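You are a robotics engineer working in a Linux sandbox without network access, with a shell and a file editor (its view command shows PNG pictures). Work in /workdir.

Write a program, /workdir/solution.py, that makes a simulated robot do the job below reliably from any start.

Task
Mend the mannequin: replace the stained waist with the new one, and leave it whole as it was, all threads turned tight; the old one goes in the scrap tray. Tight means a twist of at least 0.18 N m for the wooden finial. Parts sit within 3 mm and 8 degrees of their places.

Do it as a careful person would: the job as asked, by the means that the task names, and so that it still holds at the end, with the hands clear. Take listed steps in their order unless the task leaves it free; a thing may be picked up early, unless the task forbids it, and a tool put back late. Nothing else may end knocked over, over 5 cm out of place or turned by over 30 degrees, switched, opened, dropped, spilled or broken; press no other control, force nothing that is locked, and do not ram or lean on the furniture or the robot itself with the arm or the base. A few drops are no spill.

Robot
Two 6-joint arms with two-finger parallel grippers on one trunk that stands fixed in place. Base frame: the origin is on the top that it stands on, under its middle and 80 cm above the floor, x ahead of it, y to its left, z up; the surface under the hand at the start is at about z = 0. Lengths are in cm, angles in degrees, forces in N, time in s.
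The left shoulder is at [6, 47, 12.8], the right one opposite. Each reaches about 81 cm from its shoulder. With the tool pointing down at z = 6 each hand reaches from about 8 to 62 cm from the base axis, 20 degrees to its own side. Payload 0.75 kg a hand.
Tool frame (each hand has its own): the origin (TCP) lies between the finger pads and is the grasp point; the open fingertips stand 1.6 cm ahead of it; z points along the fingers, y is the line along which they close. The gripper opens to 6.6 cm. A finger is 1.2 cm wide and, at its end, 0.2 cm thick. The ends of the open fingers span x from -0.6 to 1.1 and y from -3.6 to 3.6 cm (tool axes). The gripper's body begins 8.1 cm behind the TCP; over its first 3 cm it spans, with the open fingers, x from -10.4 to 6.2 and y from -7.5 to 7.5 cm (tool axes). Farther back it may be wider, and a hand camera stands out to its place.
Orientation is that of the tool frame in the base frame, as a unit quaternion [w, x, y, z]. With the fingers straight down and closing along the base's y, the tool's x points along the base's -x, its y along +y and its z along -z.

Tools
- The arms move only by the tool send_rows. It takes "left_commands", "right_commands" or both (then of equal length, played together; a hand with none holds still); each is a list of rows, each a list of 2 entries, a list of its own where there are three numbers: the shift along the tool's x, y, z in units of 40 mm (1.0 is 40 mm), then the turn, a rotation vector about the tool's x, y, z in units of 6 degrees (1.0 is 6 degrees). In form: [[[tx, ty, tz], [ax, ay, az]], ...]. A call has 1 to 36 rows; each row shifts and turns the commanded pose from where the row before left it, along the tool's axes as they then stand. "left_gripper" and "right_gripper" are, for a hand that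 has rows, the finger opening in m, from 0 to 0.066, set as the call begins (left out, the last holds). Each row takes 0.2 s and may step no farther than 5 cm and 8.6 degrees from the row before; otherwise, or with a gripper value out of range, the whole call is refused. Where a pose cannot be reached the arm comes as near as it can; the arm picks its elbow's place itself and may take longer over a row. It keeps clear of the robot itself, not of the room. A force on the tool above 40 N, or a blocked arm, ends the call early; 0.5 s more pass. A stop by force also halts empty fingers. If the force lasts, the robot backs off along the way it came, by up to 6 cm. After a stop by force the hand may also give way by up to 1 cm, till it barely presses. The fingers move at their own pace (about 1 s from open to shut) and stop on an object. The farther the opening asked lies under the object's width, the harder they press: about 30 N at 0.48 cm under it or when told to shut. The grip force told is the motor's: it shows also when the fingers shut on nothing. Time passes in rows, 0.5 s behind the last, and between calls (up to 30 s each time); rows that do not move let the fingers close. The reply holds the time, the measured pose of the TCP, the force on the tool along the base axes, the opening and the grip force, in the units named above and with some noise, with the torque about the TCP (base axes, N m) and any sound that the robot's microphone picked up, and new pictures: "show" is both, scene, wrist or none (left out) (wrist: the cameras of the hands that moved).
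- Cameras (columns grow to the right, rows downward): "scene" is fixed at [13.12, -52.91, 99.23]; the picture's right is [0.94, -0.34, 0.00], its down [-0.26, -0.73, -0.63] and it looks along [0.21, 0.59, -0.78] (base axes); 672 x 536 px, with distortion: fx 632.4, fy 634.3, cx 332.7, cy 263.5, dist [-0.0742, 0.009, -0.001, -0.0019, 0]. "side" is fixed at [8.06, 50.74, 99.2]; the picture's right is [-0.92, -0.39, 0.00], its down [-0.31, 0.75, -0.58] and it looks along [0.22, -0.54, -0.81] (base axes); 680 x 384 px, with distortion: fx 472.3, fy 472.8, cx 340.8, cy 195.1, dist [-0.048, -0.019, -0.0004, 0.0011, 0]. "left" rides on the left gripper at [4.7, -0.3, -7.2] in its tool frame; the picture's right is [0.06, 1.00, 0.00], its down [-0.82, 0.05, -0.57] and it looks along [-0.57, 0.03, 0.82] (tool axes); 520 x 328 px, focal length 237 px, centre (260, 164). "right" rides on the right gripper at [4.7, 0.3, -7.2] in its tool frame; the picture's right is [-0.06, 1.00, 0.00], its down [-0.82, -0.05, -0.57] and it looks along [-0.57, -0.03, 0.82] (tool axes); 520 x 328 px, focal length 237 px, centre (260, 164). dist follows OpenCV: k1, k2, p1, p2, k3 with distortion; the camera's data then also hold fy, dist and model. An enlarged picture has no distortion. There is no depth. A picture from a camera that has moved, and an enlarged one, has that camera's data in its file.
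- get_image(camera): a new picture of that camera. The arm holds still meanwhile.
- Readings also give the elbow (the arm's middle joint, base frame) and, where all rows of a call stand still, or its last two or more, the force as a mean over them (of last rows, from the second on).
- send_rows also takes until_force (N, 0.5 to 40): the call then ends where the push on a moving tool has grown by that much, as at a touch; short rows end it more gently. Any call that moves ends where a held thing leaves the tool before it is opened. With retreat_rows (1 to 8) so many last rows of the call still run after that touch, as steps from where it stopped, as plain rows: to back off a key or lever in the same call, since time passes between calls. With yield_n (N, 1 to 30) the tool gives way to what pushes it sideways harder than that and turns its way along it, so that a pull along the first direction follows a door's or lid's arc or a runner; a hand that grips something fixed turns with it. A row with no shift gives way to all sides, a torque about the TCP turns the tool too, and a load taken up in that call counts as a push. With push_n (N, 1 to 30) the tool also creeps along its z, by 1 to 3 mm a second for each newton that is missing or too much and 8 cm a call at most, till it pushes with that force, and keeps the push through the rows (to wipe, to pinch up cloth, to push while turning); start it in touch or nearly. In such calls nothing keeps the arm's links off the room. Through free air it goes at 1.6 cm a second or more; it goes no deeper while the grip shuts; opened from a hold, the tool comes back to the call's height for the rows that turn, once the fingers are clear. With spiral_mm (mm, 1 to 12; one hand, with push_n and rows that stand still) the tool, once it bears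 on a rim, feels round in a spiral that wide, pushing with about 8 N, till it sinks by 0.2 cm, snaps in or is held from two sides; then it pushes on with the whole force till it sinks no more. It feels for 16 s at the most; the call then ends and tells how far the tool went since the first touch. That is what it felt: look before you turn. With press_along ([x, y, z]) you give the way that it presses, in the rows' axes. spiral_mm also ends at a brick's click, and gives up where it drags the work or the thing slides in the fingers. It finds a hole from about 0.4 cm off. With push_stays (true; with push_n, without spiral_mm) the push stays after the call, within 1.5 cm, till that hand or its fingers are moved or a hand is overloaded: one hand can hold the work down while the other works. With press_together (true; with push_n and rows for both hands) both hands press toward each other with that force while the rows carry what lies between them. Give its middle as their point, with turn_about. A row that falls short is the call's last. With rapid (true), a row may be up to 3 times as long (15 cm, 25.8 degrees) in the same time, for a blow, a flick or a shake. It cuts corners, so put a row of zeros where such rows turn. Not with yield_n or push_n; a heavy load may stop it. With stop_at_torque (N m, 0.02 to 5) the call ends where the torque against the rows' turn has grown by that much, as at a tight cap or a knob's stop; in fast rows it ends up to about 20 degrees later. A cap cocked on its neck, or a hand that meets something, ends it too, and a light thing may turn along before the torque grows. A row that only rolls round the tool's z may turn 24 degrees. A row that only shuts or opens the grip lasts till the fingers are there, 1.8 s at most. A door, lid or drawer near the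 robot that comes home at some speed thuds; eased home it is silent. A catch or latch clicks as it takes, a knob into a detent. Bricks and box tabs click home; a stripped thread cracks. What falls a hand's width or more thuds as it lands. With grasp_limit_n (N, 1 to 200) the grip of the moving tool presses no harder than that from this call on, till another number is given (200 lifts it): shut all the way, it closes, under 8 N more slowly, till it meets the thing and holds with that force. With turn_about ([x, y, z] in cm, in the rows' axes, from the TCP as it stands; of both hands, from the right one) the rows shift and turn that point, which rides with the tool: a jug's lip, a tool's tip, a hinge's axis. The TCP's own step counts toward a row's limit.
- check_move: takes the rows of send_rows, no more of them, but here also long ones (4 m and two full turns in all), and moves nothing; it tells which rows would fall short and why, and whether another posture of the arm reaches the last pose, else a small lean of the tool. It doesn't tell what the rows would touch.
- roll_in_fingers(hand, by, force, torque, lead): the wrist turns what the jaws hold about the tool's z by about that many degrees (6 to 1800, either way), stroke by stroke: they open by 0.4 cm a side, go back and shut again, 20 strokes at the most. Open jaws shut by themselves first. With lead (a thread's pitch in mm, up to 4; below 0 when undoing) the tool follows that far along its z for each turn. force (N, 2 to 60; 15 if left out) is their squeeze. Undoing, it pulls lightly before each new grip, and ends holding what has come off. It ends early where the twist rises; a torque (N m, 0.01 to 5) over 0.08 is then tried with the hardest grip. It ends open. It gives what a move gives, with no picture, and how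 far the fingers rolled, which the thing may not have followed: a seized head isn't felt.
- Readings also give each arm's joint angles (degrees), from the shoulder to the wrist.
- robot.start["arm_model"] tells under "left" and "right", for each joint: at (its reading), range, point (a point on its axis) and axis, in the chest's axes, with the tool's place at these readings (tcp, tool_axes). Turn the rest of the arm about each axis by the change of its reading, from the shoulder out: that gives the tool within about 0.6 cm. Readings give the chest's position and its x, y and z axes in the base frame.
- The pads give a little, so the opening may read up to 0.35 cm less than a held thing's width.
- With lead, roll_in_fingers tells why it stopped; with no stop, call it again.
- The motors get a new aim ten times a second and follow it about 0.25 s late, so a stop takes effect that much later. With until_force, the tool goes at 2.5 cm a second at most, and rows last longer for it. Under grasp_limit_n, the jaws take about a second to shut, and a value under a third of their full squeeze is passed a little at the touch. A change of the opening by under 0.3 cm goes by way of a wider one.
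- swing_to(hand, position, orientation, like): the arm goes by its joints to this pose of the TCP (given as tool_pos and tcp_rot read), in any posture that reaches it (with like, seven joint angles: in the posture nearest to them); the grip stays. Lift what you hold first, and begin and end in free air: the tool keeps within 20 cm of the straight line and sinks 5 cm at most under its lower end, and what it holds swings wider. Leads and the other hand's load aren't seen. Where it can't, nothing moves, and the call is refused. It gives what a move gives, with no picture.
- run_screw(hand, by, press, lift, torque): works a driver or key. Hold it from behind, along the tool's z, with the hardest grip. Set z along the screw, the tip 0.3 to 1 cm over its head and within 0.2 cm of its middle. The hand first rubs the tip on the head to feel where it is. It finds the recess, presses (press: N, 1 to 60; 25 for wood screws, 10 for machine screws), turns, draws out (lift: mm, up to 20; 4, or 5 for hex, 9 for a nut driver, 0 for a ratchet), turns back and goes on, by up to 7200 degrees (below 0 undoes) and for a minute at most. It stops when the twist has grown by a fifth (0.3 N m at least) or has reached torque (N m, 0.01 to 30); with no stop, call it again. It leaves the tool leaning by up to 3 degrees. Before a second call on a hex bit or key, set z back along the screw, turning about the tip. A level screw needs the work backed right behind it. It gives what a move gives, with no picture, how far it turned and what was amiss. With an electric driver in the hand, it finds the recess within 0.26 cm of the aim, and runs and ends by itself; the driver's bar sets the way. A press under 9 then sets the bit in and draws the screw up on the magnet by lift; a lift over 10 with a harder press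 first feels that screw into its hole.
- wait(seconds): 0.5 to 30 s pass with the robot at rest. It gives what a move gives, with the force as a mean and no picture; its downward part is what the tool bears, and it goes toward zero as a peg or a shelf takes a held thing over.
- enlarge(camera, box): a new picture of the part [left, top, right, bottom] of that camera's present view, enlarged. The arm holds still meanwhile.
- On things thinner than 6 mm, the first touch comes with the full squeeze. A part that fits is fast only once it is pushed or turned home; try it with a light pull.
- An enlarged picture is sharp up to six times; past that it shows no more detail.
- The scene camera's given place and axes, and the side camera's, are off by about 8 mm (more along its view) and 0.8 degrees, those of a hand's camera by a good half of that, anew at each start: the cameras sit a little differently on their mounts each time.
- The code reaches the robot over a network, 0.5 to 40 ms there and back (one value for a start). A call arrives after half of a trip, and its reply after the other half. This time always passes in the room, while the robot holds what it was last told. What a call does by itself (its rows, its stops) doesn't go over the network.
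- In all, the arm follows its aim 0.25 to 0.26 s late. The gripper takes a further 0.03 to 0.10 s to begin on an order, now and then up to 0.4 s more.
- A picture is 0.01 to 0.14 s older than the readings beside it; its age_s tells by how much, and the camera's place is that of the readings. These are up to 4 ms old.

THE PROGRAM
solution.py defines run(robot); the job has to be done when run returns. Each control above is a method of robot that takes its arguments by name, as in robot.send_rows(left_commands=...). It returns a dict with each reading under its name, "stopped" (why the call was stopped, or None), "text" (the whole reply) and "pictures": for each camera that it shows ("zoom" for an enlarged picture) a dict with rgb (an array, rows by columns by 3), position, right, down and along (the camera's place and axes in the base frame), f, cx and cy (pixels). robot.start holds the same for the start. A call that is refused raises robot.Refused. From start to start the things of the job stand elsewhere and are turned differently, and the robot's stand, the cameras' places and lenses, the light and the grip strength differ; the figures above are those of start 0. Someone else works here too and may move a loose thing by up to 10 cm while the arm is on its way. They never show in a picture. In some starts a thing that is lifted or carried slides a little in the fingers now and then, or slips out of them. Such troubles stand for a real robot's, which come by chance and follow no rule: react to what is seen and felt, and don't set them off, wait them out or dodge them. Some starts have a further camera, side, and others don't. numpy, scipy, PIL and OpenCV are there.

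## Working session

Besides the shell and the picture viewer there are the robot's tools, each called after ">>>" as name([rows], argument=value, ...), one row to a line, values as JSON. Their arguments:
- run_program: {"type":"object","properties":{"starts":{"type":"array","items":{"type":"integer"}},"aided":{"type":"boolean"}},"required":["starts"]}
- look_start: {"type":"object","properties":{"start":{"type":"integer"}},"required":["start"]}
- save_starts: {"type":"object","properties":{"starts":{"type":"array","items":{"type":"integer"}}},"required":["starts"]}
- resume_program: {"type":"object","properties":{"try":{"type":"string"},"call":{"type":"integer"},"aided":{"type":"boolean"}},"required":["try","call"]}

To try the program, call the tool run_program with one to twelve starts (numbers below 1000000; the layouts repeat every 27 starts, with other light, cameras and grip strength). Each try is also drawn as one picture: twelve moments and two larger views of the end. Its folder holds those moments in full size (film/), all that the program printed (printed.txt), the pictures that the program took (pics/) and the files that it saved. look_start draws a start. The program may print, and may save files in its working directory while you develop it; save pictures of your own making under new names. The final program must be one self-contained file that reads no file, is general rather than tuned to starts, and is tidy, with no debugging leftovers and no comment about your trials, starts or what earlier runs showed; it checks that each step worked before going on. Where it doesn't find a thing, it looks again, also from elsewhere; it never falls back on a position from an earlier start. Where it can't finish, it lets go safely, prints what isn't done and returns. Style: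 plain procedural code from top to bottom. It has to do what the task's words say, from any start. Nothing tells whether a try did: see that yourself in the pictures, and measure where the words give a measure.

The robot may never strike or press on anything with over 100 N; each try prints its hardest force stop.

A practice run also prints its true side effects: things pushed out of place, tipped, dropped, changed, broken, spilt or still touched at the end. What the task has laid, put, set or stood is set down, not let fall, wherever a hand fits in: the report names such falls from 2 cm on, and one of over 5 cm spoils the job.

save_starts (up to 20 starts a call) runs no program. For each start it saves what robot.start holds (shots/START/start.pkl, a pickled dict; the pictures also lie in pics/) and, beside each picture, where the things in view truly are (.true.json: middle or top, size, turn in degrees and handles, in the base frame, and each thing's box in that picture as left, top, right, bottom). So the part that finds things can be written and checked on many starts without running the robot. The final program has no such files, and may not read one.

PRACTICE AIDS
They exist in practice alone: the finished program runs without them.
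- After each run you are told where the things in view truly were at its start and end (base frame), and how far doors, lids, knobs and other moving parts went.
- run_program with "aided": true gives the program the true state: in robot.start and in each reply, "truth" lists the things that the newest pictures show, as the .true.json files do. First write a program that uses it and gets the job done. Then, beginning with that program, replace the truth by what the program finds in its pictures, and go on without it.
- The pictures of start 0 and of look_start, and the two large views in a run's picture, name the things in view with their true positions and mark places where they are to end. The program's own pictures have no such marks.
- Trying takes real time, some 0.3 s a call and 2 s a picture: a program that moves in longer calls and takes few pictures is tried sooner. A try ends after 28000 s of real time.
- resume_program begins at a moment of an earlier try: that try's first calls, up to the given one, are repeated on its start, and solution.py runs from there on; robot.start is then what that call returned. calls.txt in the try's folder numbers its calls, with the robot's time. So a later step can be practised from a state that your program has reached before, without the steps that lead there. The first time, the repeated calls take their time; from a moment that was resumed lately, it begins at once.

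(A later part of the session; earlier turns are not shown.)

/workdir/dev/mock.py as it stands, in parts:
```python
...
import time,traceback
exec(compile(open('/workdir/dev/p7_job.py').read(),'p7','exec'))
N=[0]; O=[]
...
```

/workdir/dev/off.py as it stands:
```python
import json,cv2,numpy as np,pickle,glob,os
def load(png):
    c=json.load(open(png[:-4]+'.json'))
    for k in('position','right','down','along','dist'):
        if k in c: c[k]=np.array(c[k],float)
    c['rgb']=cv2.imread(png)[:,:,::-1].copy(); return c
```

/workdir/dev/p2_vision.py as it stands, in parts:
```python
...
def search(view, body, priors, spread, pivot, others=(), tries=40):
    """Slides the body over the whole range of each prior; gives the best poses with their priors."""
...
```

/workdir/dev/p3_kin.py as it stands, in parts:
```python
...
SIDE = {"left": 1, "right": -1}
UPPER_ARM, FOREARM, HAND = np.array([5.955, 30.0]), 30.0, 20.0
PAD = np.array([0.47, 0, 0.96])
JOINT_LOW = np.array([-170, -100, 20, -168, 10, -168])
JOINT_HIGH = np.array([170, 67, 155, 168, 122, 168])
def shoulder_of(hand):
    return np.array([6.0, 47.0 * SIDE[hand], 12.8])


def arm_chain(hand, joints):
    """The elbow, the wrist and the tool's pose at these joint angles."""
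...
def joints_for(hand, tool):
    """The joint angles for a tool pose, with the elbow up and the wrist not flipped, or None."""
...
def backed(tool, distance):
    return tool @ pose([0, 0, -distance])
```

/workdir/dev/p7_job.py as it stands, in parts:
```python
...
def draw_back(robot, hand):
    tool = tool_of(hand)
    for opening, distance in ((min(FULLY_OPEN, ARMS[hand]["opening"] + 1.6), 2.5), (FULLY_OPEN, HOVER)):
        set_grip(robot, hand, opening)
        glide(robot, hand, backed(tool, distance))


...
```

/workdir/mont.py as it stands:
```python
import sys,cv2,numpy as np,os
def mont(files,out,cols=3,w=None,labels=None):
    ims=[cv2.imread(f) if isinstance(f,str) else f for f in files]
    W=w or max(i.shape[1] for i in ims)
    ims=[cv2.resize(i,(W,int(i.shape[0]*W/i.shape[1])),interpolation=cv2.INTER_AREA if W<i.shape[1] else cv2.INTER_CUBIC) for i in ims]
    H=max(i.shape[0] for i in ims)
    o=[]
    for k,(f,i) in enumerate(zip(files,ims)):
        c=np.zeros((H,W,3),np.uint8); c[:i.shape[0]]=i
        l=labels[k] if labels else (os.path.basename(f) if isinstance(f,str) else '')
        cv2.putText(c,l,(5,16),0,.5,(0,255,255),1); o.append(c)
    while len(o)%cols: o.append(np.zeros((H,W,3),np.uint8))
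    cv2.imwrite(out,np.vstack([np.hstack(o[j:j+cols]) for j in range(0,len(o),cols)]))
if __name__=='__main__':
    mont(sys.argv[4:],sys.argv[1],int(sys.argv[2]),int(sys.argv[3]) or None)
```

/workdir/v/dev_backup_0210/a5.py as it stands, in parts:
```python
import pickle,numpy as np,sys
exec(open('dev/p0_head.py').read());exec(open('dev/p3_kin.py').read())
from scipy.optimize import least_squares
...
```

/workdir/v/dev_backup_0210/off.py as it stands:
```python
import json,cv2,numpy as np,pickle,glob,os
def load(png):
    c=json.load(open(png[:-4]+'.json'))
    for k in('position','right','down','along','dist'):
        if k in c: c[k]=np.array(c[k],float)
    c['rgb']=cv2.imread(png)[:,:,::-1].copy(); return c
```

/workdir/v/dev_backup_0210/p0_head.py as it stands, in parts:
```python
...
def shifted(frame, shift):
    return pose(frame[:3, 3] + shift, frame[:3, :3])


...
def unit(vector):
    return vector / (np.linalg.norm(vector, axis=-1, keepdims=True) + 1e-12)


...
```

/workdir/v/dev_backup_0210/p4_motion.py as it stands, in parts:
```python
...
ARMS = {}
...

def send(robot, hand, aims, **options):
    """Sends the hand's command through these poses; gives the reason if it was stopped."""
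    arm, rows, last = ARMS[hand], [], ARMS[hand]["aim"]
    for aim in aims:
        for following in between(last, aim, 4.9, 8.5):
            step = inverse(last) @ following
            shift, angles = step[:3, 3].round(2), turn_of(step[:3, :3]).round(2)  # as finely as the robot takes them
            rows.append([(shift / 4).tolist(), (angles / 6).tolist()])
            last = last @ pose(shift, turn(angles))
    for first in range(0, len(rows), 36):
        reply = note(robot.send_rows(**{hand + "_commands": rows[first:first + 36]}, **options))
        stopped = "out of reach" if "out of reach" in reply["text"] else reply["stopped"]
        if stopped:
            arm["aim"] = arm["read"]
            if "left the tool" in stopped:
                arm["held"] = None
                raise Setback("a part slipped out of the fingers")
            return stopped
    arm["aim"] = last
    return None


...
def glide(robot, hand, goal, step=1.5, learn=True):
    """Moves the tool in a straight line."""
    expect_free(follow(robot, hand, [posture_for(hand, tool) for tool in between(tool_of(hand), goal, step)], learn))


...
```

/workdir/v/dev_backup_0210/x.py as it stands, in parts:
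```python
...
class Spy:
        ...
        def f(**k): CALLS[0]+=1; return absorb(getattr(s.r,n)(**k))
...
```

```bash
cd /workdir && for s in 136 144; do echo == $s; grep -B9 -A1 "SETBACK" runs/024_start$s/log.txt | cut -c1-200; done; echo == 139; grep -B6 -A8 SETBACK runs/024_start139/log.txt | cut -c1-200; grep -h MOVED runs/024_*/log.txt | cut -c1-120
```

```text
== 136
[313 t633]       glide lift z7.7 [ 0.01 -0.07 -0.26] 0.6 F [ 2.   2.8 -5.9] g 4.68
[314 t635]       glide lift z11.1 [ 0.08  0.05 -0.12] 0.2 F [ 2.7  2.8 -4.9] g 4.68
[315 t635]    #64 look_in_hand right new waist 0.82 [-0.06 -0.01 -0.27] [-0.   0.3  0.1] 0.2s new waist [39.3, -8.0, 9.7] y-3.0 t0
[317 t642]    #65 look_in_hand right new waist 0.78 [ 0.01 -0.    0.03] [0.1 0.3 0.1] 0.2s new waist [50.3, -7.6, 10.2] y-180.0 t0
[318 t644]       glide lower z9.3 [-0.15 -0.09 -0.41] 0.4 F [13.4 14.3  0.3] g 4.68
[319 t645]       glide lower z7.9 [0.01 0.09 0.39] 0.3 F [-0.4  0.1  2.2] g 4.68
[320 t647]       glide lower z7.2 [-0.09 -0.07 -0.45] 0.1 F [6.6 6.4 1.4] g 4.68
[321 t648]       glide lower z6.5 [0.06 0.03 0.47] 0.3 F [-4.8 -4.9  0.2] g 4.68
[322 t649] lower right -> (np.float64(3.67), True)
[322 t649] SETBACK something is in the way of the new waist ['put_on', 'move', 'put_down']
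[325 t655]       glide lift z8.3 [-0.03 -0.08  0.21] 0.3 F [-2.2 -3.3 -4.3] g 4.68
[326 t656]       glide lift z10.8 [ 0.07 -0.01  0.31] 0.4 F [-7.3 -6.7 -1.5] g 4.68
[331 t668]    #66 look_in_hand right new waist 0.74 [ 0.    0.   -0.02] [ 0.1  0.  -0. ] 0.2s new waist [50.4, -5.8, 9.2] y-150.0 t1
[332 t670]       glide lower z9.3 [-0.18 -0.17 -0.91] 1.1 F [15.8 15.8  1.3] g 4.68
[333 t671]       glide lower z7.9 [-0.03 -0.   -0.23] 0.3 F [17.  16.2  0.4] g 4.68
[334 t672]       glide lower z7.2 [-0.03  0.    0.02] 0.3 F [ 7.   7.7 -1.4] g 4.68
[335 t674]       glide lower z6.5 [-0.04  0.03  0.  ] 0.2 F [15.2 14.8 -0.1] g 4.68
[336 t675]       glide lower z5.8 [-0.   -0.01  0.13] 0.3 F [1.6 1.3 0.6] g 4.68
[337 t677]       glide lower z5.1 [0.08 0.11 0.57] 0.6 F [-5.  -6.1  0.9] g 4.68
[338 t678] lower right -> (np.float64(2.36), True)
[338 t678] SETBACK something is in the way of the new waist ['free_hands', 'put_aside', 'put_down']
[341 t683]       glide lift z6.9 [-0.01 -0.05  0.06] 0.2 F [ 0.1  0.7 -5.6] g 4.68
== 144
[205 t466]       glide lift z27.0 [ 0.   -0.09  0.04] 0.1 F [ 0.3  1.1 -5.1] g 4.53
[206 t468]       glide lift z30.9 [ 0.04  0.01 -0.18] 0.3 F [-4.2 -6.7 -6.2] g 4.53
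[207 t468]    #51 look_in_hand right shoulder 0.66 [ 0.17 -0.03 -0.24] [ 0.2  0.3 -0.6] 0.2s shoulder [22.3, -4.8, 29.9] y-94.0 t0
[209 t473]    #52 look_in_hand right shoulder 0.69 [-0.03  0.    0.05] [-0.1  0.  -0. ] 0.3s shoulder [50.7, -1.4, 9.1] y-150.0 t1
[210 t476]       glide lower z8.3 [ 0.14 -0.04 -0.11] 0.3 F [0.7 0.5 2. ] g 4.5
[211 t477]       glide lower z6.9 [-0.1  -0.19 -0.25] 0.5 F [-6.6 -9.8 -0.7] g 4.5
[212 t478]       glide lower z6.2 [-0.02 -0.12  0.08] 0.4 F [-5.7 -6.2  1. ] g 4.5
[213 t480]       glide lower z5.5 [0.1  0.23 0.47] 0.8 F [1.4 3.  2.5] g 4.5
[214 t480] lower right -> (np.float64(3.67), True)
[214 t480] SETBACK something is in the way of the shoulder ['take_off', 'move', 'put_down']
[217 t486]       glide lift z6.8 [ 0.04  0.07 -0.54] 0.4 F [-0.3  0.  -4.7] g 4.5
== 139
[10 t13]    #2 spot scene stand 0.71 [-0.15 -0.1   0.36] [-0.8  0.4 -7.3] 2.4s stand [21.6, 6.8, 13.0] y-82.0 t0
[10 t13] faced_by_tape stand -> -82
[10 t13] find stand -> (array([21.03,  4.71,  0.  ]), -82, 'stand [21.6, 6.8, 13.0] y-82.0 t0')
[12 t13]    #3 register_cameras scene stand 0.71 [-0.19  0.21  0.39] [-0.8  0.4  0. ] 1.0s stand [21.6, 6.8, 13.0] y-82.0 t0
[14 t13]    #4 register_cameras side stand 0.64 [-0.48  3.4  -0.15] [0.1 0.4 0.6] 0.8s stand [21.6, 6.8, 13.0] y-82.0 t0
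[16 t26]    #5 look_at_stand left stand 0.20 [1.1  1.67 0.03] [ 5.1 -1.9  3.1] 0.8s stand [21.6, 6.8, 13.0] y-82.0 t0
[16 t26] SETBACK the mannequin is not where it was ['survey', 'find_stand', 'acquaint', 'look_at_stand']
[18 t31]    #6 look_at_stand left stand 0.61 [0.81 2.77 0.03] [1.9 3.1 0.4] 0.8s stand [21.6, 6.8, 13.0] y-82.0 t0
[20 t34]    #7 look_at_stand left stand 0.67 [0.02 0.01 0.24] [-0.9 -0.  -0.2] 0.8s stand [21.6, 6.8, 13.0] y-82.0 t0
[20 t34] acquaint left -> [ 0.21 -0.1   0.46  0.57 -3.11  1.79 -1.83 -2.29 -0.01]
[23 t45]    #8 look_at_stand right stand 0.56 [ 0.43  2.61 -0.05] [ 1.3 -1.7  2.6] 0.8s stand [21.6, 6.8, 13.0] y-82.0 t0
[25 t50]    #9 look_at_stand right stand 0.58 [ 0.11 -0.01 -0.25] [-0.9 -0.3 -1.2] 0.8s stand [21.6, 6.8, 13.0] y-82.0 t0
[25 t50] acquaint right -> [ 0.99 -0.59  0.07 -0.13  1.39  3.56  0.61 -2.18 -0.06]
[28 t57] find_on_post tray -> False
[30 t57]    #10 spot scene tray 0.68 [-0.19 -0.23 -0.17] [ 0.8 -0.1  0.2] 0.6s tray [36.0, 28.0, 1.5] y-90.0 t0
[527 t920]    MOVED finial since 526 [24.6, -19.4, 1.7] -177.0 -> [28.5, -13.8, 1.7] -178.0 tilt 0
[517 t908]    MOVED neck since 516 [19.0, 9.9, 1.1] -120.0 -> [14.1, 7.0, 1.1] -129.0 tilt 0
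[709 t1352]    MOVED stand since 708 [32.0, 1.0, 13.0] -90.0 -> [30.9, 0.9, 13.0] -99.0 tilt 0
[709 t1352]    MOVED hip since 708 [32.0, 1.1, 7.8] -91.0 -> [30.9, 0.9, 7.8] -99.0 tilt 0
[709 t1352]    MOVED new waist since 708 [32.0, 1.0, 12.8] -87.0 -> [30.9, 0.9, 12.8] -96.0 tilt 0
[709 t1352]    MOVED bust since 708 [31.7, 1.0, 17.3] -87.0 -> [30.7, 0.9, 17.3] -96.0 tilt 0
[709 t1352]    MOVED shoulder since 708 [32.0, 1.0, 21.2] -91.0 -> [30.9, 0.8, 21.2] -100.0 tilt 0
[709 t1352]    MOVED neck since 708 [32.0, 1.0, 23.7] -95.0 -> [30.9, 0.9, 23.7] -103.0 tilt 0
[709 t1352]    MOVED finial since 708 [32.0, 1.0, 26.5] 63.0 -> [30.9, 0.9, 26.5] 27.0 tilt 0
[366 t692]    MOVED bust since 365 [19.1, 8.3, 2.5] -150.0 -> [21.2, 15.0, 2.5] -153.0 tilt 0
[309 t616]    MOVED new waist since 308 [25.9, -21.4, 2.0] 102.0 -> [23.8, -28.4, 2.1] 105.0 tilt 1
[311 t619]    MOVED new waist since 310 [23.7, -29.0, 2.0] 105.0 -> [23.1, -30.9, 2.0] 103.0 tilt 0
```

```bash
cd /workdir && grep -n -E "SETBACK|STOPPED" runs/024_start140/log.txt | cut -c1-330; awk '/^\[58[5-9]|^\[59[0-6]/' runs/024_start140/log.txt | cut -c1-200; awk '/^\[70[1-9]|^\[7[12]/' runs/024_start140/log.txt | cut -c1-220
```

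```text
534:[591 t995] SETBACK the arm was stopped: out of reach ['put_on', 'move', 'put_on_post', 'release', 'draw_back', 'glide', 'glide', 'expect_free']
652:[711 t1352] SETBACK the mannequin is not where it was ['put_on', 'screw_on', 'measure_height', 'look_at_stand']
654:[715 t1360] SETBACK the arm was stopped: out of reach ['free_hands', 'draw_back', 'glide', 'glide', 'expect_free']
656:[717 t1364] SETBACK the arm was stopped: out of reach ['free_hands', 'draw_back', 'glide', 'glide', 'expect_free']
658:[719 t1369] SETBACK the arm was stopped: out of reach ['free_hands', 'draw_back', 'glide', 'glide', 'expect_free']
660:[721 t1373] SETBACK the arm was stopped: out of reach ['free_hands', 'draw_back', 'glide', 'glide', 'expect_free']
662:[723 t1377] SETBACK the arm was stopped: out of reach ['let_go', 'free_hands', 'draw_back', 'glide', 'glide', 'expect_free']
664:[725 t1381] SETBACK the arm was stopped: out of reach ['let_go', 'free_hands', 'draw_back', 'glide', 'glide', 'expect_free']
666:[727 t1386] SETBACK the arm was stopped: out of reach ['let_go', 'free_hands', 'draw_back', 'glide', 'glide', 'expect_free']
668:[729 t1390] SETBACK the arm was stopped: out of reach ['let_go', 'free_hands', 'draw_back', 'glide', 'glide', 'expect_free']
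[585 t988]       glide lower z28.0 [ 0.04  0.02 -0.15] 0.2 F [  8.3 -16.9   7.5] g 2.68
[586 t989]       glide lower z27.8 [-0.03  0.09  0.1 ] 0.1 F [ 2.8 -4.5  1.2] g 2.68
[587 t990]       glide lower z27.5 [0.01 0.04 0.06] 0.2 F [ 5.1 -9.8  4.2] g 2.68
[587 t990] lower left -> (np.float64(0.15), False)
[587 t990] thread_on left -> 0.1548366490159374
[587 t990] lower left -> (np.float64(0.15), False)
[588 t992]       glide lower z27.3 [ 0.05 -0.02  0.1 ] 0.1 F [  7.8 -15.2   7. ] g 2.68
[588 t992] lower left -> (np.float64(-0.04), False)
[590 t994]       glide draw_back z29.8 [-0.14  0.17  0.23] 0.1 F [-6.6 11.5 -9.1] g 4.28
[591 t995] SETBACK the arm was stopped: out of reach ['put_on', 'move', 'put_on_post', 'release', 'draw_back', 'glide', 'glide', 'expect_free']
[591 t995]       glide draw_back z35.0 [ 0.66 -1.24 -5.02] 0.0 F [-6.4 11.5 -7.8] g 6.58
[71 t162] grasp left finial -> 2.83
[72 t167]       sweep 120 t6 0.06 Tz -0.17 F [-3.  12.3 -6.3] g 2.78 rise 0.09 [ 0.08 -0.02  0.09]
[701 t1322] stroke left -> (False, 10, -120)
[702 t1322]    #139 look_at_stand left stand 0.56 [ 0.01 -0.02 -0.  ] [-0.1 -0.1 -0.2] 0.6s stand [32.0, 1.0, 13.0] y-90.0 t0
[702 t1322]    #140 measure_height left finial 0.82 [-0.   -0.02 -0.07] [ 0.   0.1 -0. ] 0.1s finial [32.0, 1.0, 26.5] y157.0 t0
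[702 t1322] measure_height left finial -> (np.float64(0.09), 'finial [32.0, 1.0, 26.5] y157.0 t0 | stand [32.0, 1.0, 13.0] y-90.0 t0')
[704 t1329] grasp left finial -> 2.83
[705 t1337]       sweep -120 t6 -0.16 Tz 0.24 F [-9.  11.6 -1.9] g 2.78 rise -0.13 [0.03 0.05 0.05]
[706 t1338] stroke left -> (False, 10, -120)
[708 t1345] grasp left finial -> 2.82
[709 t1352]    MOVED stand since 708 [32.0, 1.0, 13.0] -90.0 -> [30.9, 0.9, 13.0] -99.0 tilt 0
[709 t1352]    MOVED hip since 708 [32.0, 1.1, 7.8] -91.0 -> [30.9, 0.9, 7.8] -99.0 tilt 0
[709 t1352]    MOVED new waist since 708 [32.0, 1.0, 12.8] -87.0 -> [30.9, 0.9, 12.8] -96.0 tilt 0
[709 t1352]    MOVED bust since 708 [31.7, 1.0, 17.3] -87.0 -> [30.7, 0.9, 17.3] -96.0 tilt 0
[709 t1352]    MOVED shoulder since 708 [32.0, 1.0, 21.2] -91.0 -> [30.9, 0.8, 21.2] -100.0 tilt 0
[709 t1352]    MOVED neck since 708 [32.0, 1.0, 23.7] -95.0 -> [30.9, 0.9, 23.7] -103.0 tilt 0
[709 t1352]    MOVED finial since 708 [32.0, 1.0, 26.5] 63.0 -> [30.9, 0.9, 26.5] 27.0 tilt 0
[709 t1352]       sweep -121 t6 -0.07 Tz 0.15 F [-11.7   9.2  -3.1] g 2.7 rise -0.26 [-1.41 -0.68 -0.21]
[710 t1352] stroke left -> (False, 10, -120)
[711 t1352]    #141 look_at_stand left stand 0.29 [-0.84 -0.12  0.04] [ 0.   0.7 -0. ] 0.7s stand [30.9, 0.9, 13.0] y-99.0 t0
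[711 t1352] SETBACK the mannequin is not where it was ['put_on', 'screw_on', 'measure_height', 'look_at_stand']
[714 t1359]       glide draw_back z29.2 [ 0.08  0.04 -0.03] 0.9 F [ 2.5 -2.5  3.5] g 6.21
[715 t1360] SETBACK the arm was stopped: out of reach ['free_hands', 'draw_back', 'glide', 'glide', 'expect_free']
[715 t1360]       glide draw_back z34.4 [-0.82 -1.53 -5.09] 0.7 F [-7.5  9.6 -6.6] g 6.6
[717 t1364] SETBACK the arm was stopped: out of reach ['free_hands', 'draw_back', 'glide', 'glide', 'expect_free']
[717 t1364]       glide draw_back z31.7 [-0.42 -0.75 -2.35] 0.0 F [-6.6  7.3 -4.4] g 6.6
[719 t1369] SETBACK the arm was stopped: out of reach ['free_hands', 'draw_back', 'glide', 'glide', 'expect_free']
[719 t1369]       glide draw_back z31.7 [-0.42 -0.76 -2.36] 0.0 F [-4.9  6.4 -3.5] g 6.6
[721 t1373] SETBACK the arm was stopped: out of reach ['free_hands', 'draw_back', 'glide', 'glide', 'expect_free']
[721 t1373]       glide draw_back z31.6 [-0.42 -0.75 -2.35] 0.0 F [-3.9  5.1 -2.6] g 6.6
[723 t1377] SETBACK the arm was stopped: out of reach ['let_go', 'free_hands', 'draw_back', 'glide', 'glide', 'expect_free']
[723 t1377]       glide draw_back z31.6 [-0.4  -0.75 -2.37] 0.0 F [-2.9  3.2 -1.7] g 6.6
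[725 t1381] SETBACK the arm was stopped: out of reach ['let_go', 'free_hands', 'draw_back', 'glide', 'glide', 'expect_free']
[725 t1381]       glide draw_back z31.6 [-0.41 -0.75 -2.36] 0.0 F [-2.5  3.3 -1.5] g 6.6
[727 t1386] SETBACK the arm was stopped: out of reach ['let_go', 'free_hands', 'draw_back', 'glide', 'glide', 'expect_free']
[727 t1386]       glide draw_back z31.6 [-0.42 -0.75 -2.36] 0.0 F [-2.2  1.7 -1.1] g 6.6
[729 t1390] SETBACK the arm was stopped: out of reach ['let_go', 'free_hands', 'draw_back', 'glide', 'glide', 'expect_free']
[729 t1390]       glide draw_back z31.6 [-0.44 -0.77 -2.35] 0.0 F [-1.5  1.5 -0.7] g 6.6
```

```bash
cd /workdir && cat dev/state.py; cat dev/e12.py | head -40; ls runs/024_start136/*.pkl runs/024_start140/*.pkl; cat > dev/h6.py <<'E'
import re,glob,numpy as np
for d in sorted(glob.glob('runs/024_start*')+glob.glob('runs/019_start*')):
    Z=[];R=[]
    for l in open(d+'/log.txt'):
        m=re.search(r'glide lower z\S+ \[(.*?)\]',l)
        if m: Z.append([float(x) for x in m[1].split()])
        m=re.search(r'sweep .* rise (\S+)',l)
        if m: R.append(float(m[1]))
    if Z: Z=np.abs(Z); print(d,len(Z),'z p50,p90,max',np.percentile(Z[:,2],[50,90,100]).round(2),'xy',np.percentile(np.hypot(Z[:,0],Z[:,1]),[50,90,100]).round(2),'rise',np.round([min(R),np.std(R),max(R)],2))
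E
python3 dev/h6.py
```

```text
# usage: python3 dev/state.py RUN  -> dev/st.py with the run's last state embedded
import pickle,sys,base64
d=pickle.load(open(f'/workdir/runs/{sys.argv[1]}/log.pkl','rb')); d.pop('log')
open('/workdir/dev/st.py','w').write("import base64\ndef restore(robot):\n    d=pickle.loads(base64.b64decode(%r))\n    ARMS.update(d['arms']); THINGS.update(d['things']); STACK.update(d['stack']); CAMERAS.update(d['cameras']); note(robot.start)\n"%base64.b64encode(pickle.dumps(d)))

def _run(robot):
    set_up_arms(robot); h='right'; A=ARMS[h]
    def rows(r,n=36):
        R=note(robot.send_rows(right_commands=[r]*n)); return R
    rows([[0,0,0],[0,0,1.25]],6); rows([[0.05,0,0],[0,0,0.1]],4)
    def test(r,n=5):
        r0=A['read'].copy()
        for k in range(n): rows(r)
        D=inverse(r0)@A['read']; print(r,'asked',np.round(np.r_[np.array(r[0])*4,np.array(r[1])*6],4).tolist(),'per row',np.round(np.r_[D[:3,3],turn_of(D[:3,:3])]/n/36,4).tolist())
    test([[0,0,0],[0,0,0.0162/6]]); test([[0,0,0],[0,0,0.0053/6]]); test([[0,0,0],[0,0,0.046/6]]); test([[0,0,0],[0,0,0.054/6]]); test([[0,0,0],[0,0,0.0645/6]])
runs/024_start136/log.pkl
runs/024_start136/sb322.pkl
runs/024_start136/sb338.pkl
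runs/024_start136/st0.pkl
runs/024_start136/st156.pkl
runs/024_start136/st189.pkl
runs/024_start136/st222.pkl
runs/024_start136/st256.pkl
runs/024_start136/st299.pkl
runs/024_start136/st30.pkl
runs/024_start136/st440.pkl
runs/024_start136/st520.pkl
runs/024_start136/st571.pkl
runs/024_start136/st620.pkl
runs/024_start136/st762.pkl
runs/024_start140/log.pkl
runs/024_start140/sb591.pkl
runs/024_start140/sb711.pkl
runs/024_start140/sb715.pkl
runs/024_start140/sb717.pkl
runs/024_start140/sb719.pkl
runs/024_start140/sb721.pkl
runs/024_start140/sb723.pkl
runs/024_start140/sb725.pkl
runs/024_start140/sb727.pkl
runs/024_start140/sb729.pkl
runs/024_start140/st0.pkl
runs/024_start140/st173.pkl
runs/024_start140/st206.pkl
runs/024_start140/st239.pkl
runs/024_start140/st273.pkl
runs/024_start140/st316.pkl
runs/024_start140/st32.pkl
runs/024_start140/st407.pkl
runs/024_start140/st463.pkl
runs/024_start140/st514.pkl
runs/024_start140/st560.pkl
runs/019_start113 154 z p50,p90,max [0.09 0.27 0.69] xy [0.05 0.12 0.22] rise [-0.8   0.27  0.12]
runs/019_start115 148 z p50,p90,max [0.08 0.27 0.62] xy [0.06 0.13 0.32] rise [-0.64  0.2   0.19]
runs/019_start119 159 z p50,p90,max [0.07 0.27 0.54] xy [0.06 0.14 0.29] rise [-0.47  0.16  0.17]
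runs/019_start121 147 z p50,p90,max [0.09 0.23 0.56] xy [0.04 0.11 0.22] rise [-0.38  0.12  0.07]
runs/019_start122 164 z p50,p90,max [0.07 0.26 0.75] xy [0.06 0.14 0.39] rise [-0.44  0.3   1.24]
runs/019_start123 146 z p50,p90,max [0.06 0.22 0.51] xy [0.05 0.1  0.17] rise [-0.28  0.13  0.15]
runs/019_start124 183 z p50,p90,max [0.07 0.24 0.68] xy [0.04 0.11 0.21] rise [-0.38  0.13  0.07]
runs/019_start126 155 z p50,p90,max [0.07 0.21 0.62] xy [0.06 0.11 0.27] rise [-0.37  0.15  0.13]
runs/019_start127 155 z p50,p90,max [0.1  0.32 0.61] xy [0.06 0.13 0.22] rise [-0.37  0.14  0.12]
runs/019_start128 168 z p50,p90,max [0.1  0.29 0.77] xy [0.06 0.15 0.3 ] rise [-0.32  0.13  0.14]
runs/019_start129 153 z p50,p90,max [0.08 0.25 0.66] xy [0.05 0.14 0.25] rise [-0.5   0.14  0.13]
runs/024_start135 158 z p50,p90,max [0.08 0.27 0.8 ] xy [0.06 0.11 0.24] rise [-0.46  0.16  0.11]
runs/024_start136 181 z p50,p90,max [0.09 0.47 1.26] xy [0.07 0.14 0.26] rise [-0.35  0.14  0.11]
runs/024_start137 146 z p50,p90,max [0.07 0.28 0.8 ] xy [0.05 0.13 0.21] rise [-0.36  0.12  0.08]
runs/024_start138 163 z p50,p90,max [0.07 0.21 0.67] xy [0.06 0.12 0.23] rise [-0.33  0.13  0.14]
runs/024_start139 154 z p50,p90,max [0.08 0.25 0.78] xy [0.06 0.13 0.23] rise [-0.36  0.12  0.14]
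runs/024_start140 156 z p50,p90,max [0.08 0.22 0.53] xy [0.06 0.13 0.29] rise [-1.01  0.3   0.41]
runs/024_start141 147 z p50,p90,max [0.08 0.25 0.82] xy [0.06 0.15 0.26] rise [-0.49  0.15  0.11]
runs/024_start142 149 z p50,p90,max [0.08 0.27 0.58] xy [0.06 0.13 0.2 ] rise [-0.85  0.23  0.54]
runs/024_start143 150 z p50,p90,max [0.07 0.25 0.8 ] xy [0.05 0.13 0.33] rise [-0.34  0.12  0.1 ]
runs/024_start144 149 z p50,p90,max [0.09 0.26 0.57] xy [0.06 0.13 0.25] rise [-0.39  0.15  0.17]
runs/024_start145 164 z p50,p90,max [0.08 0.26 0.55] xy [0.07 0.13 0.22] rise [-0.35  0.14  0.09]
runs/024_start146 156 z p50,p90,max [0.09 0.28 0.71] xy [0.06 0.13 0.25] rise [-0.46  0.17  0.16]
```

```bash
cd /workdir && python3 - <<'E'
def edit(p,*pairs):
    s=open(p).read()
    for a,b in pairs:
        assert s.count(a)==1,(p,a,s.count(a)); s=s.replace(a,b)
    open(p,'w').write(s)
edit('dev/p4_motion.py',('''def send(robot, hand, aims, **options):''','''def within_reach(hand, tool):
    """The pose, drawn in toward the shoulder as far as the arm is too short for it."""
    reach = backed(tool, HAND)[:3, 3] - ARMS[hand]["error"][6:] - shoulder_of(hand)
    return shifted(tool, -unit(reach) * max(0, np.linalg.norm(reach) - STRETCH))


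def send(robot, hand, aims, **options):'''))
edit('dev/p3_kin.py',('UPPER_ARM, FOREARM, HAND = np.array([5.955, 30.0]), 30.0, 20.0\n','UPPER_ARM, FOREARM, HAND = np.array([5.955, 30.0]), 30.0, 20.0\nSTRETCH = 60.2  # the farthest that the wrist goes from the shoulder\n'))
edit('dev/p7_job.py',('glide(robot, hand, backed(tool, distance))','glide(robot, hand, within_reach(hand, backed(tool, distance)))'))
E
cat > dev/jl.py <<'E'

JL=[]
_send=send
def send(robot,hand,aims,**o):
    A=ARMS[hand]; f=sys._getframe(1); L=f.f_locals; j0=A['joints']; a0=joints_for(hand,A['aim']); sag=A['sag'].copy()
    r=_send(robot,hand,aims,**o)
    JL.append(dict(call=CALLS[0],hand=hand,by=[x.name for x in traceback.extract_stack()[-6:-1]],j0=j0,a0=a0,path=L.get('path'),cmd=[joints_for(hand,a) for a in aims],j1=A['joints'],sag=sag,held=A['held'] and A['held'][0],stopped=r,open=A['opening'],force=A['force']))
    return r
_save=save
def save(): _save(); pickle.dump(JL,open('jl.pkl','wb'))
E
./build.sh x.py jl.py
```

```text
(no output)
```

>>> run_program(starts=[136,140,142], aided=true)

```text
start 136: the program ran to its end; ended at 1373 s after 701 calls; force stops 0; side effects: none; picture: runs/025_start136/film.png
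truly, at the start (base frame, cm): mannequin stand middle [20.9, -5.8, 13.0], turned -63.0 degrees; hip section middle [20.9, -5.8, 7.8], turned -63.0 degrees; waist middle [39.3, -7.9, 2.0], turned -3.0 degrees; bust section middle [20.7, -5.9, 17.3], turned -63.0 degrees; shoulder section middle [20.9, -5.8, 21.2], turned -63.0 degrees; neck section middle [20.9, -5.8, 23.7], turned -63.0 degrees; wooden finial middle [20.9, -5.8, 26.5], turned -63.0 degrees; stained waist middle [20.9, -5.8, 12.8], turned -63.0 degrees; scrap tray top [36.0, 18.0, 0.4], turned -90.0 degrees; yellow tailor chalk middle [37.6, -56.2, 0.4], turned -70.0 degrees; green tape measure middle [25.6, -61.0, 0.2], its own corners [[21.7, -54.7, 0.0], [27.1, -51.8, 0.0], [25.3, -52.3, 0.0], [19.9, -55.3, 0.0]], 97% lying open; curved ruler middle [47.7, 42.6, 0.1], turned -97.0 degrees; pattern weight middle [38.0, -68.0, 2.0], turned -90.0 degrees; spare part board middle [36.0, -25.0, 0.7], turned -90.0 degrees; scrap tray middle [36.0, 18.0, 1.5], turned -90.0 degrees; pattern weight middle [40.0, -76.5, 2.0], turned -90.0 degrees
truly, at the end (base frame, cm): mannequin stand middle [20.9, -5.8, 13.0], turned -63.0 degrees; hip section middle [21.0, -5.8, 7.8], turned -63.0 degrees; waist middle [20.9, -5.8, 12.8], turned -59.0 degrees; bust section middle [20.7, -5.9, 17.3], turned -64.0 degrees; shoulder section middle [20.9, -5.7, 21.2], turned -63.0 degrees; neck section middle [20.9, -5.8, 23.7], turned -63.0 degrees; wooden finial middle [20.9, -5.8, 26.5], turned 167.0 degrees; stained waist middle [36.8, 18.2, 2.4], turned -90.0 degrees; scrap tray top [36.0, 17.9, 0.4], turned -90.0 degrees; yellow tailor chalk middle [37.6, -56.2, 0.4], turned -70.0 degrees; pattern weight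 middle [38.0, -68.0, 2.0], turned -90.0 degrees; curved ruler middle [47.7, 42.6, 0.1], turned -97.0 degrees; pattern weight middle [51.0, -75.0, 2.0], turned -90.0 degrees; pattern weight middle [40.0, -76.5, 2.0], turned -90.0 degrees; green tape measure middle [25.6, -61.0, 0.2], its own corners [[21.7, -54.7, 0.0], [27.1, -51.8, 0.0], [25.3, -52.3, 0.0], [19.9, -55.3, 0.0]], 97% lying open; spare part board middle [36.0, -25.0, 0.7], turned -90.0 degrees
The mannequin is mended.
0 | setbacks:

start 140: the program ran to its end; ended at 1419 s after 759 calls; force stops 0; side effects: none; picture: runs/025_start140/film.png
truly, at the start (base frame, cm): mannequin stand middle [32.0, 1.0, 13.0], turned -90.0 degrees; hip section middle [32.0, 1.0, 7.8], turned -90.0 degrees; waist middle [48.8, -14.9, 2.0], turned 21.0 degrees; bust section middle [31.8, 1.0, 17.3], turned -90.0 degrees; shoulder section middle [32.0, 1.0, 21.2], turned -90.0 degrees; neck section middle [32.0, 1.0, 23.7], turned -90.0 degrees; wooden finial middle [32.0, 1.0, 26.5], turned -90.0 degrees; stained waist middle [32.0, 1.0, 12.8], turned -90.0 degrees; scrap tray top [36.0, 23.0, 0.4], turned -90.0 degrees; yellow tailor chalk middle [37.6, -51.2, 0.4], turned -70.0 degrees; green tape measure middle [25.6, -56.0, 0.2], its own corners [[21.7, -49.7, 0.0], [27.1, -46.8, 0.0], [25.3, -47.3, 0.0], [19.9, -50.3, 0.0]], 97% lying open; curved ruler middle [47.7, 47.6, 0.1], turned -97.0 degrees; pattern weight middle [38.0, -63.0, 2.0], turned -90.0 degrees; scrap tray middle [36.0, 23.0, 1.5], turned -90.0 degrees; pattern weight middle [40.0, -71.5, 2.0], turned -90.0 degrees; spare part board middle [36.0, -20.0, 0.7], turned -90.0 degrees
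truly, at the end (base frame, cm): mannequin stand middle [31.4, 1.0, 13.0], turned -95.0 degrees; hip section middle [31.4, 1.0, 7.8], turned -93.0 degrees; waist middle [31.4, 1.0, 12.8], turned -91.0 degrees; bust section middle [31.2, 1.1, 17.3], turned -94.0 degrees; shoulder section middle [31.5, 1.0, 21.2], turned -96.0 degrees; neck section middle [31.4, 1.0, 23.7], turned -97.0 degrees; wooden finial middle [31.4, 1.0, 26.5], turned -91.0 degrees; stained waist middle [36.0, 23.1, 2.4], turned 30.0 degrees; scrap tray top [36.0, 23.0, 0.4], turned -90.0 degrees; curved ruler middle [47.7, 47.6, 0.1], turned -97.0 degrees; pattern weight middle [38.0, -63.0, 2.0], turned -90.0 degrees; yellow tailor chalk middle [37.6, -51.2, 0.4], turned -70.0 degrees; pattern weight middle [51.0, -70.0, 2.0], turned -90.0 degrees; pattern weight middle [40.0, -71.5, 2.0], turned -90.0 degrees; green tape measure middle [25.6, -56.0, 0.2], its own corners [[21.7, -49.7, 0.0], [27.1, -46.8, 0.0], [25.3, -47.3, 0.0], [19.9, -50.3, 0.0]], 97% lying open; scrap tray middle [36.0, 23.0, 1.5], turned -90.0 degrees
The mannequin is mended.
0 | setbacks:

start 142: the program ran to its end; ended at 1321 s after 698 calls; force stops 0; side effects: none; picture: runs/025_start142/film.png
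truly, at the start (base frame, cm): mannequin stand middle [32.0, 1.0, 13.0], turned -90.0 degrees; hip section middle [32.0, 1.0, 7.8], turned -90.0 degrees; waist middle [23.4, -12.1, 2.0], turned -10.0 degrees; bust section middle [31.8, 1.0, 17.3], turned -90.0 degrees; shoulder section middle [32.0, 1.0, 21.2], turned -90.0 degrees; neck section middle [32.0, 1.0, 23.7], turned -90.0 degrees; wooden finial middle [32.0, 1.0, 26.5], turned -90.0 degrees; stained waist middle [32.0, 1.0, 12.8], turned -90.0 degrees; scrap tray top [36.0, 23.0, 0.4], turned -90.0 degrees; yellow tailor chalk middle [37.6, -51.2, 0.4], turned -70.0 degrees; green tape measure middle [25.6, -56.0, 0.2], its own corners [[21.7, -49.7, 0.0], [27.1, -46.8, 0.0], [25.3, -47.3, 0.0], [19.9, -50.3, 0.0]], 97% lying open; curved ruler middle [47.7, 47.6, 0.1], turned -97.0 degrees; pattern weight middle [38.0, -63.0, 2.0], turned -90.0 degrees; scrap tray middle [36.0, 23.0, 1.5], turned -90.0 degrees; pattern weight middle [40.0, -71.5, 2.0], turned -90.0 degrees; spare part board middle [36.7, -19.1, 0.7], turned -91.0 degrees
truly, at the end (base frame, cm): mannequin stand middle [32.0, 1.1, 13.0], turned -90.0 degrees; hip section middle [32.0, 1.1, 7.8], turned -90.0 degrees; waist middle [32.0, 1.1, 12.8], turned -90.0 degrees; bust section middle [31.8, 1.0, 17.3], turned -90.0 degrees; shoulder section middle [32.0, 1.1, 21.2], turned -91.0 degrees; neck section middle [32.0, 1.1, 23.7], turned -91.0 degrees; wooden finial middle [32.0, 1.1, 26.5], turned -88.0 degrees; stained waist middle [36.1, 23.2, 2.4], turned 0.0 degrees; scrap tray top [36.0, 23.0, 0.4], turned -90.0 degrees; curved ruler middle [47.7, 47.6, 0.1], turned -97.0 degrees; pattern weight middle [38.0, -63.0, 2.0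], turned -90.0 degrees; yellow tailor chalk middle [37.6, -51.2, 0.4], turned -70.0 degrees; pattern weight middle [51.0, -70.0, 2.0], turned -90.0 degrees; pattern weight middle [40.0, -71.5, 2.0], turned -90.0 degrees; green tape measure middle [25.6, -56.0, 0.2], its own corners [[21.7, -49.7, 0.0], [27.1, -46.8, 0.0], [25.3, -47.3, 0.0], [19.9, -50.3, 0.0]], 97% lying open; scrap tray middle [36.0, 23.0, 1.5], turned -90.0 degrees
The mannequin is mended.
0 | setbacks:
```

```bash
cd /workdir && cat > dev/j1.py <<'E'
exec(open('/workdir/dev/vis.py').read())
J=pickle.load(open('runs/025_start%s/jl.pkl'%sys.argv[1],'rb'))
a,b=int(sys.argv[2]),int(sys.argv[3])
for e in J:
    if a<=e['call']<=b and e['path'] is not None:
        print(e['call'],e['hand'][0],[x for x in e['by'] if x not in('g','glide','follow')][-1][:8].ljust(8),'q',e['j1'].round(0)[1:3],'want',e['path'][-1]-e['j0'],'err',e['j1']-e['path'][-1],'cmd-q',e['cmd'][-1]-e['j1'])
E
python3 dev/j1.py 136 308 345 | sed 's/  */ /g'
```

```text
308 r approach q [44. 53.] want [ 0.43 -1.66 8.52 0.29 -7.56 -0.57] err [ 0.07 -0.05 0.36 -0.27 -0.16 -0.26] cmd-q [ 0.06 -2.28 1.12 0.9 -0.92 -0.19]
310 r settle q [44. 60.] want [ 0.52 0.37 5.67 0.41 -6.21 -0.13] err [-0.04 -0.45 0.67 0.02 -0.58 0.12] cmd-q [ 0.12 -0.65 0.57 0.8 -0.39 -0.27]
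312 r lift q [44. 59.] want [ 0. -0.6 -0.86 -0.03 1.44 0.24] err [-0.03 0.32 -0.11 0.1 0.21 -0.09] cmd-q [-0.01 -2.3 0.28 0.61 -0.27 -0.04]
313 r lift q [42. 55.] want [ 0.03 -1.88 -3.39 -0.15 4.79 0.91] err [-0.08 0.28 -0.27 0.23 0.33 -0.04] cmd-q [ 0.08 -2.48 0.51 0.39 -0.54 0.05]
314 r lift q [41. 50.] want [ 0.08 -1.12 -4.49 -0.19 5.2 0.95] err [-0. 0.33 -0.55 0.03 0.34 -0. ] cmd-q [ 0.09 -2.72 0.98 0.43 -0.78 0.04]
316 r travel q [45. 44.] want [ 5.58 3.99 -7.12 -2.14 -14.28 91.84] err [ 0.03 -0.7 0.37 -0.2 -0.56 -0.34] cmd-q [ 0.16 -0.72 0.44 0.53 -0.62 0.37]
318 r lower q [45. 47.] want [-0.03 0.6 2.69 0.27 -2.54 0.08] err [ 0.06 -0.52 1.16 -0.09 -0.84 0.16] cmd-q [-0.07 -0.41 -0. 0.77 0.05 -0.02]
319 r lower q [46. 48.] want [-0.06 0.78 1.04 0.16 -1.6 -0.49] err [-0.02 0.15 -0.45 0.08 0.88 0.35] cmd-q [-0.06 -0.72 0.8 0.64 -1.08 -0.49]
320 r lower q [46. 49.] want [ 0.02 0.04 1.44 -0.04 -2.05 -0.51] err [-0.03 -0.18 0.06 0.01 -0.32 -0.32] cmd-q [ 0.04 -0.88 0.6 0.59 -0.5 -0.07]
321 r lower q [46. 50.] want [ 0.03 0.4 0.85 0.04 -0.82 0.17] err [-0.07 0.11 -0.37 0.01 0.27 0.12] cmd-q [ 0.1 -0.66 0.99 0.61 -0.87 -0.08]
322 r lower q [46. 51.] want [ 0.07 0.16 1.23 0.04 -1.38 -0.27] err [-0.01 -0.24 0.25 -0.13 -0.1 0.05] cmd-q [ 0.13 -0.39 0.63 0.74 -0.68 -0.23]
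323 r lower q [47. 52.] want [ 0.01 0.53 0.55 0.17 -0.98 -0.2 ] err [ 0.02 0.09 -0.1 0.01 0.24 0.1 ] cmd-q [ 0.05 -0.55 0.81 0.73 -0.95 -0.29]
324 r lower q [47. 52.] want [-0.02 0.24 0.84 0.04 -1.3 -0.25] err [ 0.02 0.33 -0.33 0. 0.35 0.06] cmd-q [ 0. -0.86 1.11 0.69 -1.23 -0.33]
325 r lower q [47. 53.] want [-0.02 -0.13 0.73 0.03 -0.94 -0.15] err [ 0.03 0.12 0.16 -0.02 -0.27 -0.04] cmd-q [-0.02 -2.08 0.85 0.71 -0.85 -0.25]
326 r lower q [47. 54.] want [-0.03 0.1 0.22 0.05 -0.31 -0.04] err [-0.17 -0.16 0.39 0.21 -0.56 -0.37] cmd-q [ 0.15 -0.8 0.51 0.5 -0.31 0.14]
327 r lower q [47. 54.] want [ 0.17 0.39 -0.03 -0.18 -0.01 0.29] err [ 0.01 -0.42 0.1 0.03 -0.04 -0.07] cmd-q [ 0.26 -0.31 0.18 0.46 -0.26 0.2 ]
328 r lower q [47. 54.] want [-0.01 0.65 0.24 -0. -0.53 -0.01] err [ 0. -0.51 -0.25 0. 0.3 -0.1 ] cmd-q [ 0.1 0.08 0.8 0.52 -0.81 0.19]
331 r draw_bac q [46. 53.] want [-0.31 -2.38 -0.29 0.05 2.68 0.02] err [-0.05 0.79 -0.31 -0.12 0.46 0.14] cmd-q [ 0.02 -2.42 0.27 0.65 -0.47 -0.04]
333 r draw_bac q [41. 50.] want [-0.67 -4.78 -2.73 -0.01 6.72 0.17] err [ 0.07 0.13 -0.09 -0.03 0.18 0.1 ] cmd-q [-0.07 -2.31 0.26 0.63 -0.51 -0.06]
335 r travel q [16. 83.] want [-63.38 -24.33 32.31 -7.5 1.64 41.26] err [ 0.09 -0.95 0.03 0.73 -0.26 -0.35] cmd-q [ 0.01 -0.12 0.81 -0.1 -0.69 0.12]
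338 r travel q [ 26. 103.] want [ 46.28 11.1 19.27 80.16 -33.62 -116.41] err [-0.12 -0.48 0.43 -0.9 -0.79 0.84] cmd-q [ 0.31 0.07 0.39 1.16 0.01 -0.82]
340 r approach q [ 28. 102.] want [ 0.79 1.75 -0.74 1.93 0.49 -2.13] err [ 0.03 -0.25 0.32 -0.09 -0.12 -0.35] cmd-q [ 0.25 0.18 -0.4 0.99 0.4 -0.22]
341 r approach q [33. 98.] want [ 3.22 4.93 -4.5 2.42 -2.38 0.06] err [-0.16 0.13 0.01 0.29 -0.09 -0.12] cmd-q [ 0.42 -0.02 -0.32 0.67 -0.05 -0.03]
343 r settle q [38. 93.] want [ 3.22 4.6 -4.75 1.71 -2.47 0.45] err [ 0.02 0.06 0.01 -0.09 -0.05 0.04] cmd-q [ 0.35 -0.05 -0.33 0.85 -0.02 0. ]
345 r lift q [37. 93.] want [ 0. -1.22 -0.07 -1.51 0.1 1.98] err [-0.01 0.71 -0.07 -0.64 -0.09 0.8 ] cmd-q [ 0.22 -1.93 -0.05 1.16 0.37 -0.76]
```

```bash
cd /workdir && cat > dev/j2.py <<'E'
exec(open('/workdir/dev/vis.py').read())
def levers(hand,q):
    """potential's gradient for masses at elbow, wrist, tool"""
    def hs(q):
        e,w,T=arm_chain(hand,q); return np.array([e[2],w[2],T[2,3]])
    return np.array([(hs(q+.01*a)-hs(q))/np.radians(.01) for a in np.eye(6)])
for s in (136,140,142):
  J=pickle.load(open(f'runs/025_start{s}/jl.pkl','rb'))
  for hand in SIDE:
    D=[]
    for e in J:
        by=[x for x in e['by'] if x not in('g','glide','follow')][-1]
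        if e['hand']!=hand or e['path'] is None or e['stopped'] or 'stroke' in e['by'][-4:] and by=='sweep' and 'take_hold' not in e['by'] or 'put_on_post' in e['by'] and 'thread_on' not in e['by']: continue
        ang=np.array([e['j0']]+list(e['path'])); last=ang[-1]-ang[-2]; moved=e['j1']-(ang[max(0,len(ang)-4)] if len(ang)>4 else e['j0'])
        ok=(np.abs(moved)>.25)&(np.sign(moved)==np.sign(last))
        D.append((levers(hand,e['j1']),e['cmd'][-1]-e['j1'],np.sign(last),ok,last,e['held'] is not None))
    Lv,d,sg,ok,last,held=map(np.array,zip(*D))
    print(s,hand,len(D))
    for j in range(6):
        t=(Lv[:,j]@[0.3,0.4,0.3])/30
        if j>=3: t=Lv[:,j,2]/20
        m=ok[:,j]; X=np.c_[np.ones(len(t)),t,sg[:,j],sg[:,j]*np.abs(t),last[:,j]][m]; y=d[m,j]
        if j in(0,5): X=X[:,[0,2,4]]
        w=np.ones(len(y))
        for _ in range(8):
            c=np.linalg.lstsq(X*w[:,None],y*w,rcond=None)[0]; r=y-X@c; w=1/np.sqrt(1+(r/.2)**2)
        print('   j%d n%3d'%(j+1,m.sum()),c,'res p50,p90 %.2f %.2f'%tuple(np.percentile(abs(r),[50,90])),'t %.2f..%.2f'%(t.min(),t.max()))
E
python3 dev/j2.py
```

```text
136 left 141
   j1 n 51 [-0.02  0.12  0.02] res p50,p90 0.12 0.33 t -0.00..0.00
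   j2 n 98 [0.06 0.94 0.01 0.68 0.04] res p50,p90 0.12 0.44 t -1.28..-0.40
   j3 n117 [-0.17  0.07  0.36 -0.02  0.02] res p50,p90 0.13 0.36 t -0.86..-0.37
   j4 n111 [-0.61  0.03  0.12 -0.08  0.14] res p50,p90 0.17 0.64 t -0.61..0.61
   j5 n123 [-0.27  0.17 -0.    0.33  0.01] res p50,p90 0.12 0.33 t -0.72..0.61
   j6 n117 [0.14 0.13 0.05] res p50,p90 0.19 0.56 t -0.00..0.00
136 right 228
   j1 n117 [ 1.02 -1.34  0.65] res p50,p90 0.38 2.37 t -0.00..0.00
   j2 n170 [ 0.64  1.38  0.37  0.33 -0.01] res p50,p90 0.27 0.99 t -1.59..-0.40
   j3 n197 [ 3.18  4.19 -3.43  5.08  0.11] res p50,p90 0.42 3.46 t -0.76..-0.50
   j4 n159 [ 0.39  0.78 -0.5   0.66  0.08] res p50,p90 0.33 1.28 t -0.47..0.83
   j5 n197 [-0.3   1.   -0.08  1.47  0.05] res p50,p90 0.39 2.55 t -0.33..0.40
   j6 n180 [-0.11  0.1   0.03] res p50,p90 0.39 2.91 t -0.00..0.00
140 left 261
   j1 n123 [ 0.11  0.17 -0.04] res p50,p90 0.09 0.29 t -0.00..0.00
   j2 n205 [ 0.33  1.1   0.31  0.42 -0.08] res p50,p90 0.18 0.51 t -1.52..-0.40
   j3 n229 [-0.17 -0.31  0.22  0.25 -0.21] res p50,p90 0.30 1.17 t -0.84..-0.38
   j4 n187 [-0.64  0.74 -0.    0.21  0.03] res p50,p90 0.17 0.54 t -0.53..0.65
   j5 n238 [-0.24  0.16  0.12  0.22 -0.11] res p50,p90 0.27 0.69 t -0.59..0.64
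   j6 n198 [0.1  0.16 0.04] res p50,p90 0.22 0.62 t -0.00..0.00
140 right 136
   j1 n 41 [-0.08  0.12 -0.01] res p50,p90 0.11 0.28 t -0.00..0.00
   j2 n 88 [0.43 1.04 0.34 0.32 0.03] res p50,p90 0.09 0.24 t -1.45..-0.40
   j3 n114 [0.41 0.63 0.15 0.28 0.05] res p50,p90 0.19 0.52 t -0.82..-0.42
   j4 n 99 [0.4  0.87 0.03 0.06 0.1 ] res p50,p90 0.20 0.49 t -0.70..0.76
   j5 n118 [-0.11  0.38  0.18 -0.5   0.15] res p50,p90 0.17 0.42 t -0.46..0.53
   j6 n114 [-0.28  0.08  0.06] res p50,p90 0.17 0.51 t -0.00..0.00
142 left 208
   j1 n107 [ 0.12  0.18 -0.02] res p50,p90 0.09 0.32 t -0.00..0.00
   j2 n160 [ 0.33  1.06  0.71  0.07 -0.13] res p50,p90 0.20 0.61 t -1.57..-0.39
   j3 n177 [ 1.96  2.48 -2.06  3.34 -0.11] res p50,p90 0.26 1.03 t -0.82..-0.41
   j4 n156 [-0.59  0.53 -0.    0.17  0.04] res p50,p90 0.15 0.46 t -0.60..0.60
   j5 n187 [-0.27  0.14  0.11  0.32 -0.1 ] res p50,p90 0.22 0.65 t -0.50..0.73
   j6 n153 [0.15 0.22 0.05] res p50,p90 0.15 0.50 t -0.00..0.00
142 right 150
   j1 n 55 [-0.03  0.19 -0.05] res p50,p90 0.13 0.25 t -0.00..0.00
   j2 n 97 [ 0.04  0.66 -0.06  0.62  0.03] res p50,p90 0.10 0.27 t -1.51..-0.40
   j3 n117 [ 0.29  0.42  0.37 -0.11  0.03] res p50,p90 0.16 0.46 t -0.83..-0.45
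   j4 n113 [-0.02  1.86  0.09 -0.15  0.06] res p50,p90 0.17 0.43 t -0.35..0.75
   j5 n121 [-0.11  0.31  0.18  0.03 -0.01] res p50,p90 0.15 0.43 t -0.47..0.68
   j6 n129 [-0.34  0.03  0.08] res p50,p90 0.24 0.50 t -0.00..0.00
```

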